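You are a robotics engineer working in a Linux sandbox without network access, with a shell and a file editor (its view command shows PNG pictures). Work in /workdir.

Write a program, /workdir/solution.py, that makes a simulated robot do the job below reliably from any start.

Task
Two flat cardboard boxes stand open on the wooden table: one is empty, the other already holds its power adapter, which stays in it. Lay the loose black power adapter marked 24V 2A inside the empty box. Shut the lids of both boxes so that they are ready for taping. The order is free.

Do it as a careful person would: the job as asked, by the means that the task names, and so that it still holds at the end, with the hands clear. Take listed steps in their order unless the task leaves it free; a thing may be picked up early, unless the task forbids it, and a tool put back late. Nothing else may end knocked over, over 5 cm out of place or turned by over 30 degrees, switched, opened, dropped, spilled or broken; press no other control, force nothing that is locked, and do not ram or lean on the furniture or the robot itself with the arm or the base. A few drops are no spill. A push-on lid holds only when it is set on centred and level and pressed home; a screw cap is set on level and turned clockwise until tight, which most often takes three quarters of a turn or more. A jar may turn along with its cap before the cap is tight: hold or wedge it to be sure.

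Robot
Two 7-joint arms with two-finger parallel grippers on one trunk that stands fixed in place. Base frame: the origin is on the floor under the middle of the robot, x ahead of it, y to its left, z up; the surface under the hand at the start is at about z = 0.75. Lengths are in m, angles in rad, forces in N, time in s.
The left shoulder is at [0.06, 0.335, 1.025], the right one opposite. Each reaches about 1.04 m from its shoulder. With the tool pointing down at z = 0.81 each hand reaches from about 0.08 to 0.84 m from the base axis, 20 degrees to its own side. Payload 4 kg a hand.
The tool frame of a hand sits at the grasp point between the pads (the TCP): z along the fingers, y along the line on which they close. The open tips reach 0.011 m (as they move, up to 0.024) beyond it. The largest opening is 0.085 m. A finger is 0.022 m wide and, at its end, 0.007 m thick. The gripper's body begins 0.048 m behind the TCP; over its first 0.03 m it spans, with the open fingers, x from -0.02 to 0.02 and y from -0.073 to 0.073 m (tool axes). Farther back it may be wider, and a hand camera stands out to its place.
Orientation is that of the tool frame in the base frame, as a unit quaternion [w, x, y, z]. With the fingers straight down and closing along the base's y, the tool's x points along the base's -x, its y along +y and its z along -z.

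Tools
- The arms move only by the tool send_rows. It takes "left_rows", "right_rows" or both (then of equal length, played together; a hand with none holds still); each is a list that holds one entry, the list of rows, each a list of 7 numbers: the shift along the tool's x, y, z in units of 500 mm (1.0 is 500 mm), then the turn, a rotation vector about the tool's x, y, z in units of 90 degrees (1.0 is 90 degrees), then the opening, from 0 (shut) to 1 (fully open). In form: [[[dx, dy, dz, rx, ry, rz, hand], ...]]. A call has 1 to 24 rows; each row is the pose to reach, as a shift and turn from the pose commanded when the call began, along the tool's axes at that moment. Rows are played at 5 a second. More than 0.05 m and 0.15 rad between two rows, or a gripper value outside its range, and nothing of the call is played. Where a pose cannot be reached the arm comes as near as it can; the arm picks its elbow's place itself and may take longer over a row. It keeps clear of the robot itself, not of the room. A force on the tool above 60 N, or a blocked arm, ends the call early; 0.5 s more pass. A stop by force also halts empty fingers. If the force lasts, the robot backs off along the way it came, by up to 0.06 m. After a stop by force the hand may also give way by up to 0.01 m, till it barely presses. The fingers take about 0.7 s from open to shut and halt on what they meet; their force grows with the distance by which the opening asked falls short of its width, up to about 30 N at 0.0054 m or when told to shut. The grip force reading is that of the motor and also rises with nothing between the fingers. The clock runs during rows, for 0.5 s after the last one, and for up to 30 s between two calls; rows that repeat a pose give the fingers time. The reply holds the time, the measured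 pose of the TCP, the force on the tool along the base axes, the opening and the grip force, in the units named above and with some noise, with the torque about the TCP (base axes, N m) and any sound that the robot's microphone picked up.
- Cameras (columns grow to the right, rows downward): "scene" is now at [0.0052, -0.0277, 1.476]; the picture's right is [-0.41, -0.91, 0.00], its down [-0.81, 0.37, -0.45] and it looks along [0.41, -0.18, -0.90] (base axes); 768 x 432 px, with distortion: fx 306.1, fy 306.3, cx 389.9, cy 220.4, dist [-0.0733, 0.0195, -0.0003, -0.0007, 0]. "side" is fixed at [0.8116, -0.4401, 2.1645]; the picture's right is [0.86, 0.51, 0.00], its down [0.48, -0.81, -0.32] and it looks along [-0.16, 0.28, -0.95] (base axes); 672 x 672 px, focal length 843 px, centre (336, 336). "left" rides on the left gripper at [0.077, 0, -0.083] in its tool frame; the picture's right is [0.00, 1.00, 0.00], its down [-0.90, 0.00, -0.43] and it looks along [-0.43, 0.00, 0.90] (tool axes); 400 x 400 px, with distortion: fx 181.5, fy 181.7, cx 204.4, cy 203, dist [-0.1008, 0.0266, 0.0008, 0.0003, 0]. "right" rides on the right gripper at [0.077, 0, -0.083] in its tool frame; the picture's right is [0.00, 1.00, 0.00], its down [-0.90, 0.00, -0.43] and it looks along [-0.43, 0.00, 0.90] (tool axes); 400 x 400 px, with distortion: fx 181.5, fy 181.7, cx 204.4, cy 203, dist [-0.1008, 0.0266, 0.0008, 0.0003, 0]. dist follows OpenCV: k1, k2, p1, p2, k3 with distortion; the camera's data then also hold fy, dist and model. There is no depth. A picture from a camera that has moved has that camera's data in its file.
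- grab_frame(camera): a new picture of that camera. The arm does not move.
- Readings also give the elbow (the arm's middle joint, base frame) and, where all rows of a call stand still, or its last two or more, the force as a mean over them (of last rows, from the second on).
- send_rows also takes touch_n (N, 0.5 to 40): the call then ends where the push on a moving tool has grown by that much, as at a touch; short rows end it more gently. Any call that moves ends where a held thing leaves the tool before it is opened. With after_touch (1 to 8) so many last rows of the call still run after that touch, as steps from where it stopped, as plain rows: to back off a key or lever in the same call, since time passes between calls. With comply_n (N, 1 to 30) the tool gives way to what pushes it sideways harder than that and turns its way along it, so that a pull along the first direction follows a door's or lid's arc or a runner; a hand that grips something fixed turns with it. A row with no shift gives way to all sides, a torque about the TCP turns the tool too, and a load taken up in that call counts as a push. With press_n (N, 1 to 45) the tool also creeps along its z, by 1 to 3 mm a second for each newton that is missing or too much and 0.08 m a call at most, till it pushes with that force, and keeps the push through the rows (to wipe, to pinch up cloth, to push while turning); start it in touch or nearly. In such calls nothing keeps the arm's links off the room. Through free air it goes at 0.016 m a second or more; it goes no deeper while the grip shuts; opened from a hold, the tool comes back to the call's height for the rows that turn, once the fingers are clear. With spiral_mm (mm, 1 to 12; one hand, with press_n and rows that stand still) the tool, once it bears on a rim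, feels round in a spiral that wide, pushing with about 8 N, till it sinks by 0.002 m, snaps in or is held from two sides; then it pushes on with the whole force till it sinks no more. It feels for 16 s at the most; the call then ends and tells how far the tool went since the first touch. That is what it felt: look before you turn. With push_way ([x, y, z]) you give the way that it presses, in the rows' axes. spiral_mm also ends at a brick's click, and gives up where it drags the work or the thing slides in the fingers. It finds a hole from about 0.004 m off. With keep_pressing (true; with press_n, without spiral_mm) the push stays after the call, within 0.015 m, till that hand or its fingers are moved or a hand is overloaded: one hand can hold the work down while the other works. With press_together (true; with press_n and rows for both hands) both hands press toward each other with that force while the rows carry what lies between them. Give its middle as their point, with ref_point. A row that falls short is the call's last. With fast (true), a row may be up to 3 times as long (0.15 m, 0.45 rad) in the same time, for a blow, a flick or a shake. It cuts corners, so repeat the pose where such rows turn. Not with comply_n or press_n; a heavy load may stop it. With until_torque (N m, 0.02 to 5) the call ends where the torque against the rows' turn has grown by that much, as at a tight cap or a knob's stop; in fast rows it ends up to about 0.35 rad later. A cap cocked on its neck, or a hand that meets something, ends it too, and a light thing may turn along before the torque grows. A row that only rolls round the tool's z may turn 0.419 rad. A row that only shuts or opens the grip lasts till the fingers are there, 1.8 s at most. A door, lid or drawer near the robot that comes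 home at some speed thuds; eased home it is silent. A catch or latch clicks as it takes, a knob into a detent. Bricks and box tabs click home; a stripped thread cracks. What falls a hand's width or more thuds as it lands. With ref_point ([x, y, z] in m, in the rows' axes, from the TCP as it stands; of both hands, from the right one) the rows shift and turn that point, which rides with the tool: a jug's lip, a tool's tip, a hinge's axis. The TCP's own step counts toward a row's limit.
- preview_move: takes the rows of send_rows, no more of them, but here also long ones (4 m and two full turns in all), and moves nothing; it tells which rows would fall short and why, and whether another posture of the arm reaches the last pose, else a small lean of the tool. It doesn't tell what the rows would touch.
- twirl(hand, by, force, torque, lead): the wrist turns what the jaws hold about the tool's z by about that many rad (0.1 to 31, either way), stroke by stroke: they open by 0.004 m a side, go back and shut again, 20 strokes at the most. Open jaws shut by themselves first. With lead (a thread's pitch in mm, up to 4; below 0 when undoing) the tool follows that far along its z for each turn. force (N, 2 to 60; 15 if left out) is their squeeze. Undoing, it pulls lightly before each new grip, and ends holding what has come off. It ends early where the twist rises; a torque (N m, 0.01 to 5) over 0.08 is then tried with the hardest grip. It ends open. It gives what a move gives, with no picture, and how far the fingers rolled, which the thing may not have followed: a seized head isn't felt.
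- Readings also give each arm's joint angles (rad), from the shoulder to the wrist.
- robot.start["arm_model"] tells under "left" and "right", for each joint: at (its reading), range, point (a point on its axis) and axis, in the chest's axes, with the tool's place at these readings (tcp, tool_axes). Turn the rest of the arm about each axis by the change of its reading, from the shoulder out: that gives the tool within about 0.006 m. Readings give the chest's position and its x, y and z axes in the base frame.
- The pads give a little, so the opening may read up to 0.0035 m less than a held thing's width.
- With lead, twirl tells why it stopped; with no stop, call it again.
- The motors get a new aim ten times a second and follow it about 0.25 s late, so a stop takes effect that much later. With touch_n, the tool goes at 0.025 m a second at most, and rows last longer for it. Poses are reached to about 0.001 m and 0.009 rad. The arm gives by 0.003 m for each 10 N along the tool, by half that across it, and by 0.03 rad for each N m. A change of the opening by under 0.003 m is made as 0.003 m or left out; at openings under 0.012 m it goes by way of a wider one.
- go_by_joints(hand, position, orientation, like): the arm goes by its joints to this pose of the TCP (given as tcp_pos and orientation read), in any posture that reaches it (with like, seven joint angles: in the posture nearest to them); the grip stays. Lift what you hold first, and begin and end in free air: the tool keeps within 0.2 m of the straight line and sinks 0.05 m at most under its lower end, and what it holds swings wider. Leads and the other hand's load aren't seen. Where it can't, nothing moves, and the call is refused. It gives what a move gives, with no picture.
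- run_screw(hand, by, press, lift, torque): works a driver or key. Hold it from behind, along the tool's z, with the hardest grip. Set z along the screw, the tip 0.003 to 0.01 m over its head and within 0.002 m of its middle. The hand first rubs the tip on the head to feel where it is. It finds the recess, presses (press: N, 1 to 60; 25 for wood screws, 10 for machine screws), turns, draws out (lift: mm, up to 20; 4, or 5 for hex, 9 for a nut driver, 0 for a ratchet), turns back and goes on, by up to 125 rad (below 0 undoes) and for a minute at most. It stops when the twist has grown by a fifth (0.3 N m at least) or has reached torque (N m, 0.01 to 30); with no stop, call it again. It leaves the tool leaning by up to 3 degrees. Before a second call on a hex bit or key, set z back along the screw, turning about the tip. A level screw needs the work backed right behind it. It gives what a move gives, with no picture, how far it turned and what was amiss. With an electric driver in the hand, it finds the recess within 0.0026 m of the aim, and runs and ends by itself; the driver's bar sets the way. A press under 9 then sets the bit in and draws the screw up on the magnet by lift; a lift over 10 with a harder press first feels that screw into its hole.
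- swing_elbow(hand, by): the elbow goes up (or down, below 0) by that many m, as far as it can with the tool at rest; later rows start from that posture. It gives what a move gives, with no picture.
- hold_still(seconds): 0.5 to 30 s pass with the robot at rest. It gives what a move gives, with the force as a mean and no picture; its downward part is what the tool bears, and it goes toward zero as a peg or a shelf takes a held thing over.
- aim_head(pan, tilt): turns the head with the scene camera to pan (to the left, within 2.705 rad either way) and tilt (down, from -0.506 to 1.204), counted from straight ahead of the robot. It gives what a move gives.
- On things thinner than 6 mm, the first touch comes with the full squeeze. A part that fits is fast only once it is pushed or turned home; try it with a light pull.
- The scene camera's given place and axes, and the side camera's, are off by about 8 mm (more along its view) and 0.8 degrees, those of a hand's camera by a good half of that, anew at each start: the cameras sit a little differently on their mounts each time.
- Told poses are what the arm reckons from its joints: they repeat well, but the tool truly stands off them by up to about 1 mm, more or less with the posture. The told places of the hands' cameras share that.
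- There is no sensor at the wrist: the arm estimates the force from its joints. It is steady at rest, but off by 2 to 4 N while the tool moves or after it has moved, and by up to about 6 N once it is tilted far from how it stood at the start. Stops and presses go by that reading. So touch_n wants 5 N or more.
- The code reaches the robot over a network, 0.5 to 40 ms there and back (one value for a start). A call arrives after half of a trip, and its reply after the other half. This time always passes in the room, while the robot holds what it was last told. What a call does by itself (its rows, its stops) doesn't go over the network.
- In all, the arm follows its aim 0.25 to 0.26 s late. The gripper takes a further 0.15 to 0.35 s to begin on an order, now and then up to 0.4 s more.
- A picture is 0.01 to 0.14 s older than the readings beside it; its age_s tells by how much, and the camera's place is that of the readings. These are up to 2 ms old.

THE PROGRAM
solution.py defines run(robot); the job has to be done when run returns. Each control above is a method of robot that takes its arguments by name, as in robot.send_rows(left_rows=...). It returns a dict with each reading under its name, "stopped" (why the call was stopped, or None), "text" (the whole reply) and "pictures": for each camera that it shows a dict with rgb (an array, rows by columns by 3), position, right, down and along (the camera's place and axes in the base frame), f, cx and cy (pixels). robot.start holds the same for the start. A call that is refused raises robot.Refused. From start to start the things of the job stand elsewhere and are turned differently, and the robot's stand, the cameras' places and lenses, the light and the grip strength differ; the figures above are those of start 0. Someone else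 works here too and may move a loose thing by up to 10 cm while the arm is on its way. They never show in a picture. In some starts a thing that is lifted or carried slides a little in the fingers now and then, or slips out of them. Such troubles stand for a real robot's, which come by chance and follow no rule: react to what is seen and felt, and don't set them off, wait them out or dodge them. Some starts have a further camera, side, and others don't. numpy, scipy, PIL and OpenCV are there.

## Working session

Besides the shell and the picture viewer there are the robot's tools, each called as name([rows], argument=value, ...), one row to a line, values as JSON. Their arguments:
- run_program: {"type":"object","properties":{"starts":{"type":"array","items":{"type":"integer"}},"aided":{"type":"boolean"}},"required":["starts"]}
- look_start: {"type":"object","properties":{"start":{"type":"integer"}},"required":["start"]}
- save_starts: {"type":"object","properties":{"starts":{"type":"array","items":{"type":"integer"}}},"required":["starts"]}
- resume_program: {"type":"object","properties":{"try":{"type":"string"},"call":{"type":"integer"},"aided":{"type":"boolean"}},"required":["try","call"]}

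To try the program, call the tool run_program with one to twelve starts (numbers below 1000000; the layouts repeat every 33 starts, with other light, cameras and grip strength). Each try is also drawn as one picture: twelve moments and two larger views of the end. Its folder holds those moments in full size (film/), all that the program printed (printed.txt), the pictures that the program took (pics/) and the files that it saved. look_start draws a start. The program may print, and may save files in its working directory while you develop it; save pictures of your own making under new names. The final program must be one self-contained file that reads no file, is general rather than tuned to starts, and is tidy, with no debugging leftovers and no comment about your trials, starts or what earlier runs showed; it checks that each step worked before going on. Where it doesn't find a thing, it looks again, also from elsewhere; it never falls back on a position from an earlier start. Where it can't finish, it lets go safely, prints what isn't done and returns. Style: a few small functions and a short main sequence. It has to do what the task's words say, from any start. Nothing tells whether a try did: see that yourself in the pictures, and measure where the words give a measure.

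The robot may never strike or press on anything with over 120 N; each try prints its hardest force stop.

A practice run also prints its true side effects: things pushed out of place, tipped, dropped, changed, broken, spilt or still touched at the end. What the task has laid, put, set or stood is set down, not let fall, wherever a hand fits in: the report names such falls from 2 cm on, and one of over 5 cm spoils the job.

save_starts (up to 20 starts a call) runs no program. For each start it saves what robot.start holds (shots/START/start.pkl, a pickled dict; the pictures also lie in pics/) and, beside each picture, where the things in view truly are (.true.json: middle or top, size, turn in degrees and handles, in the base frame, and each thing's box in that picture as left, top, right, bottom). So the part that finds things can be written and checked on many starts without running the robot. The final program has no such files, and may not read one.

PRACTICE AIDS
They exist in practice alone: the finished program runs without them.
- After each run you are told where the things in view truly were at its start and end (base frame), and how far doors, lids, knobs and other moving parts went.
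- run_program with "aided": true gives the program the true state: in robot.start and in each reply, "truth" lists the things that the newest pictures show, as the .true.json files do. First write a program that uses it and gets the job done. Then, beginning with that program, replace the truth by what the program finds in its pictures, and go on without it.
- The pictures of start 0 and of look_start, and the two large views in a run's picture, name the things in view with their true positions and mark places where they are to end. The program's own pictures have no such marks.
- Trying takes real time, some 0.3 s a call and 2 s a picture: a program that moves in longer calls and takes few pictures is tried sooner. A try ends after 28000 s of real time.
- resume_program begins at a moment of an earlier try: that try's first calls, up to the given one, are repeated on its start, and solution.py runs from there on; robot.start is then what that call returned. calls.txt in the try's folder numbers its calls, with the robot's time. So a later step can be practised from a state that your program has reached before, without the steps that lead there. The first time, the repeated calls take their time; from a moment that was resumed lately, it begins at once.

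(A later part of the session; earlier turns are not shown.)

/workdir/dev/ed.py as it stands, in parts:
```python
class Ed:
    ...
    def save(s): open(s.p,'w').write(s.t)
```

View /workdir/runs/039_start30/film.png

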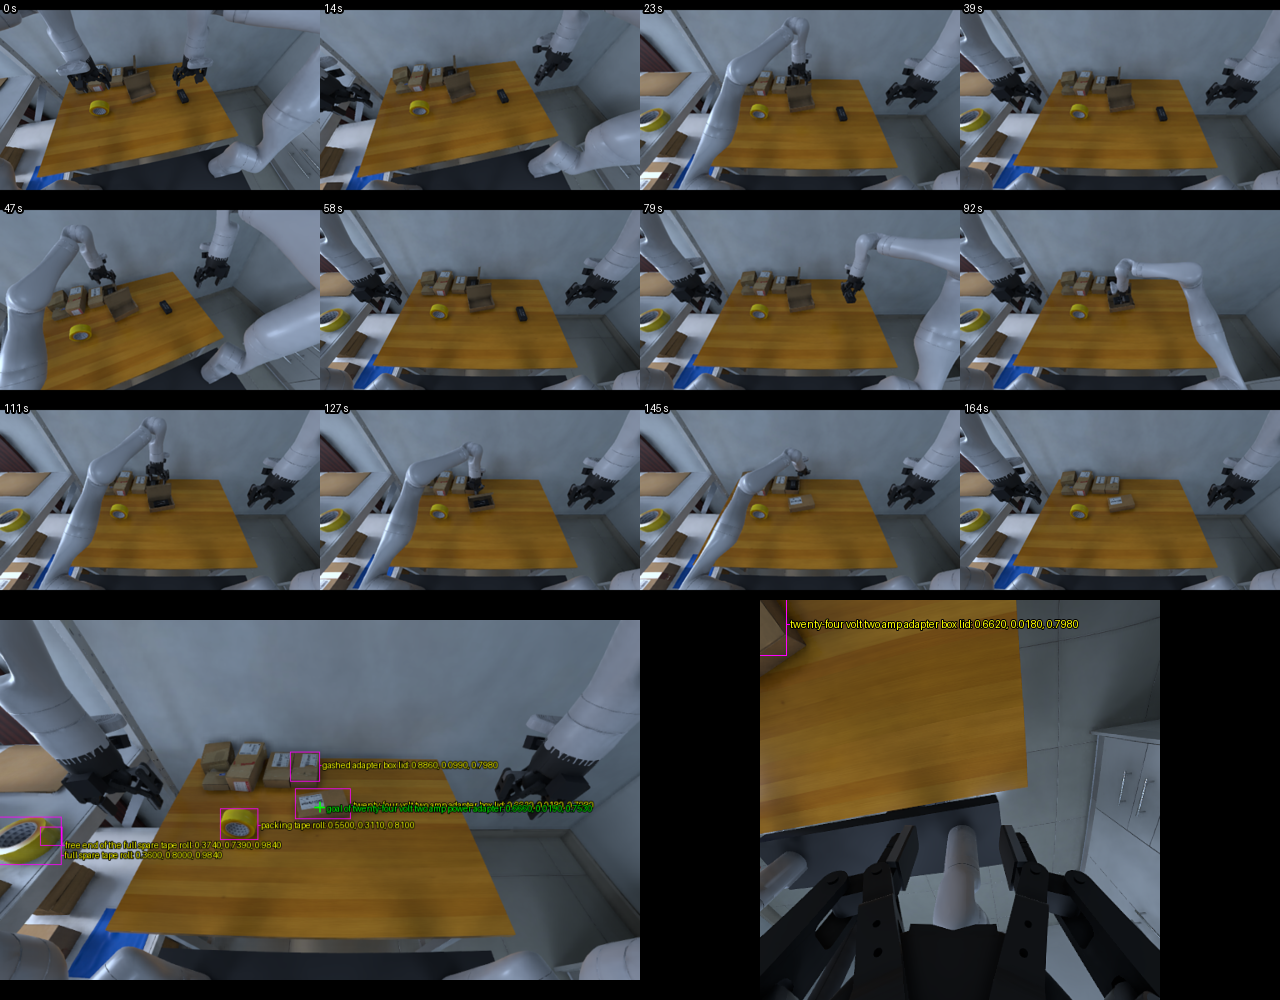

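View /workdir/runs/039_start31/film.png

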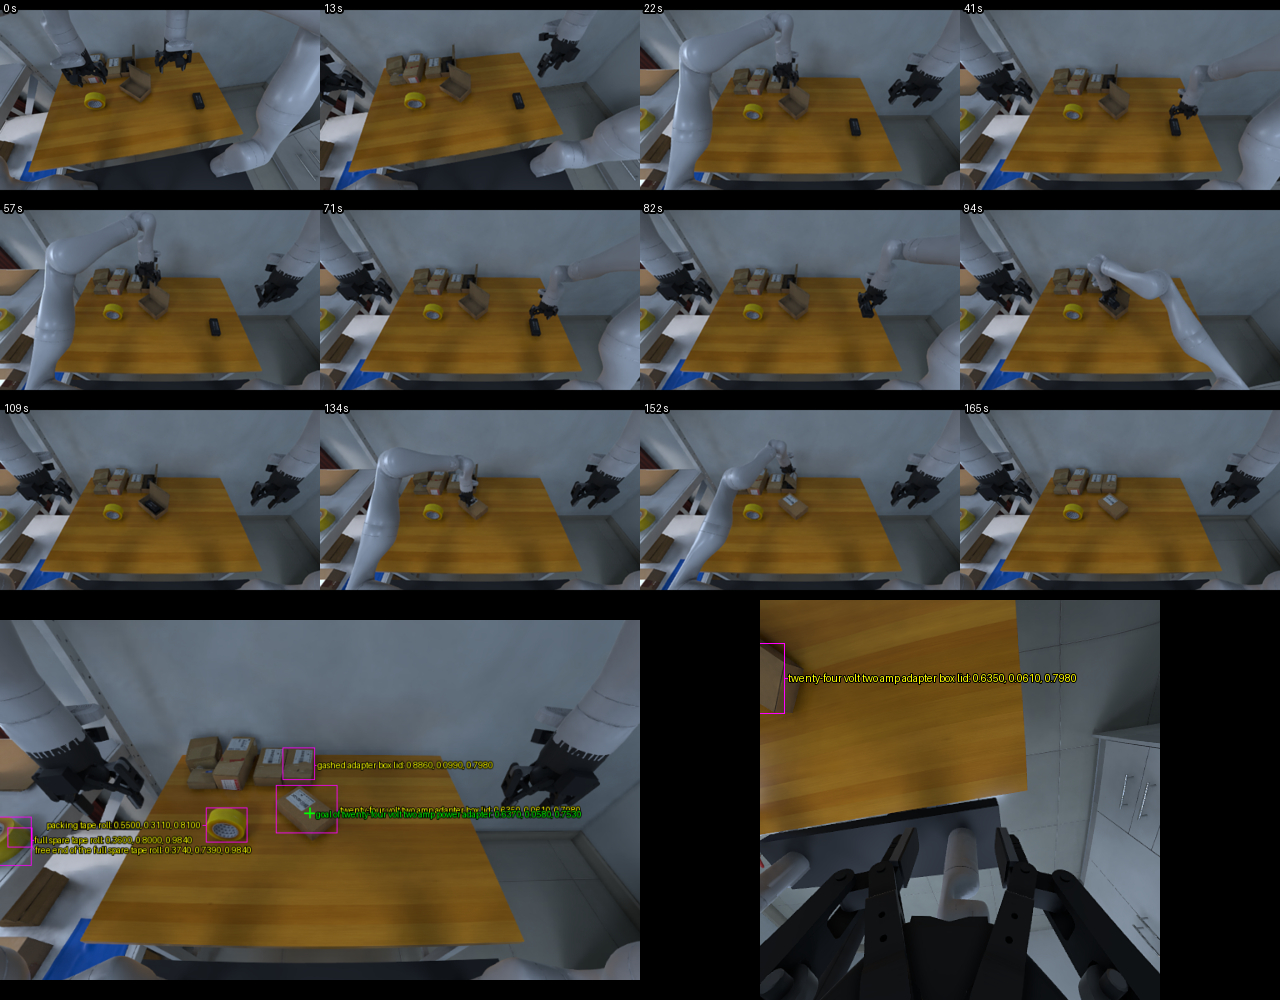

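```bash
cd /workdir && ls runs/039_start30/pics | grep png | tr '\n' ' '; echo; sed -n 15,60p runs/039_start30/calls.txt | tr '\n' ';'; python - <<'E'
import glob,numpy as np,cv2
from PIL import Image
ps=[p for p in sorted(glob.glob('runs/039_start30/pics/*.png')) if ('left' in p or 'right' in p) and '/000_' not in p][:15]
ims=[]
for p in ps:
    im=cv2.resize(np.array(Image.open(p).convert('RGB')),(280,280)); cv2.putText(im,p.split('/')[-1][:-4],(5,20),0,0.6,(255,255,255),2); ims.append(im)
ims+=[np.zeros_like(ims[0])]*(15-len(ims))
Image.fromarray(np.vstack([np.hstack(ims[i:i+5]) for i in (0,5,10)])).save('/tmp/s30.png')
E
```

```text
000_left.png 000_right.png 000_scene.png 000_side.png 008_scene.png 011_left.png 013_left.png 015_left.png 018_left.png 020_left.png 024_scene.png 027_left.png 029_left.png 031_left.png 035_scene.png 037_right.png 041_right.png 044_right.png 049_right.png 062_left.png 064_left.png 066_left.png 076_left.png 078_left.png 087_left.png 
15 34.4 s send_rows;16 34.4 s grab_frame;17 38.9 s send_rows;18 40.2 s aim_head;19 40.2 s grab_frame;20 47.0 s send_rows;21 47.0 s grab_frame;22 49.3 s send_rows;23 49.3 s grab_frame;24 51.9 s send_rows;25 52.0 s grab_frame;26 56.9 s send_rows;27 58.2 s aim_head;28 58.2 s grab_frame;29 61.6 s send_rows;30 61.7 s grab_frame;31 63.8 s send_rows;32 68.7 s send_rows;33 68.7 s grab_frame;34 73.5 s send_rows;35 73.5 s grab_frame;36 76.4 s send_rows;37 79.0 s send_rows;38 83.1 s send_rows;39 83.1 s grab_frame;40 85.3 s send_rows;41 87.0 s send_rows;42 92.3 s send_rows;43 95.4 s send_rows;44 97.2 s send_rows;45 101.9 s send_rows;46 107.2 s send_rows;47 111.3 s send_rows;48 111.3 s grab_frame;49 113.2 s send_rows;50 113.2 s grab_frame;51 115.1 s send_rows;52 115.2 s grab_frame;53 117.6 s send_rows;54 121.4 s send_rows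;55 126.7 s send_rows;56 132.1 s send_rows;57 133.0 s send_rows;58 134.8 s send_rows;59 134.8 s grab_frame;60 137.7 s send_rows;
```

View /tmp/s30.png

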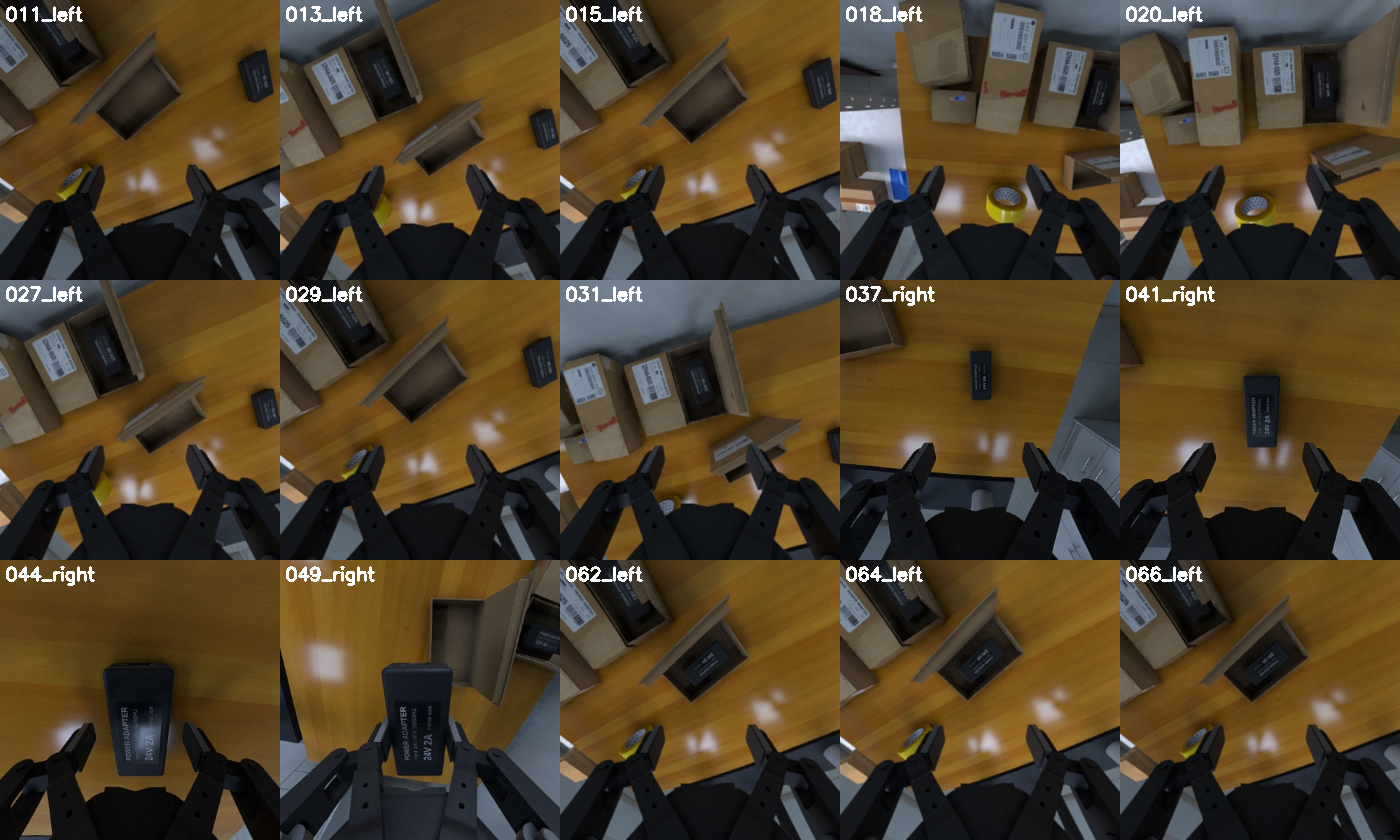

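```bash
cd /workdir && rm -rf __pycache__ && cmp solution.py runs/039_start32/solution.py && cmp solution.py runs/038_start20/solution.py && echo "solution.py is the tested file" && wc -l solution.py && grep -n "print(" solution.py
```

```text
solution.py is the tested file
701 solution.py
317:                print("The adapter slipped from the fingers.")
570:            print("The adapter was not met where it had been seen; looking again.")
688:        print(f"Not done: {work} ({reason}).")
```

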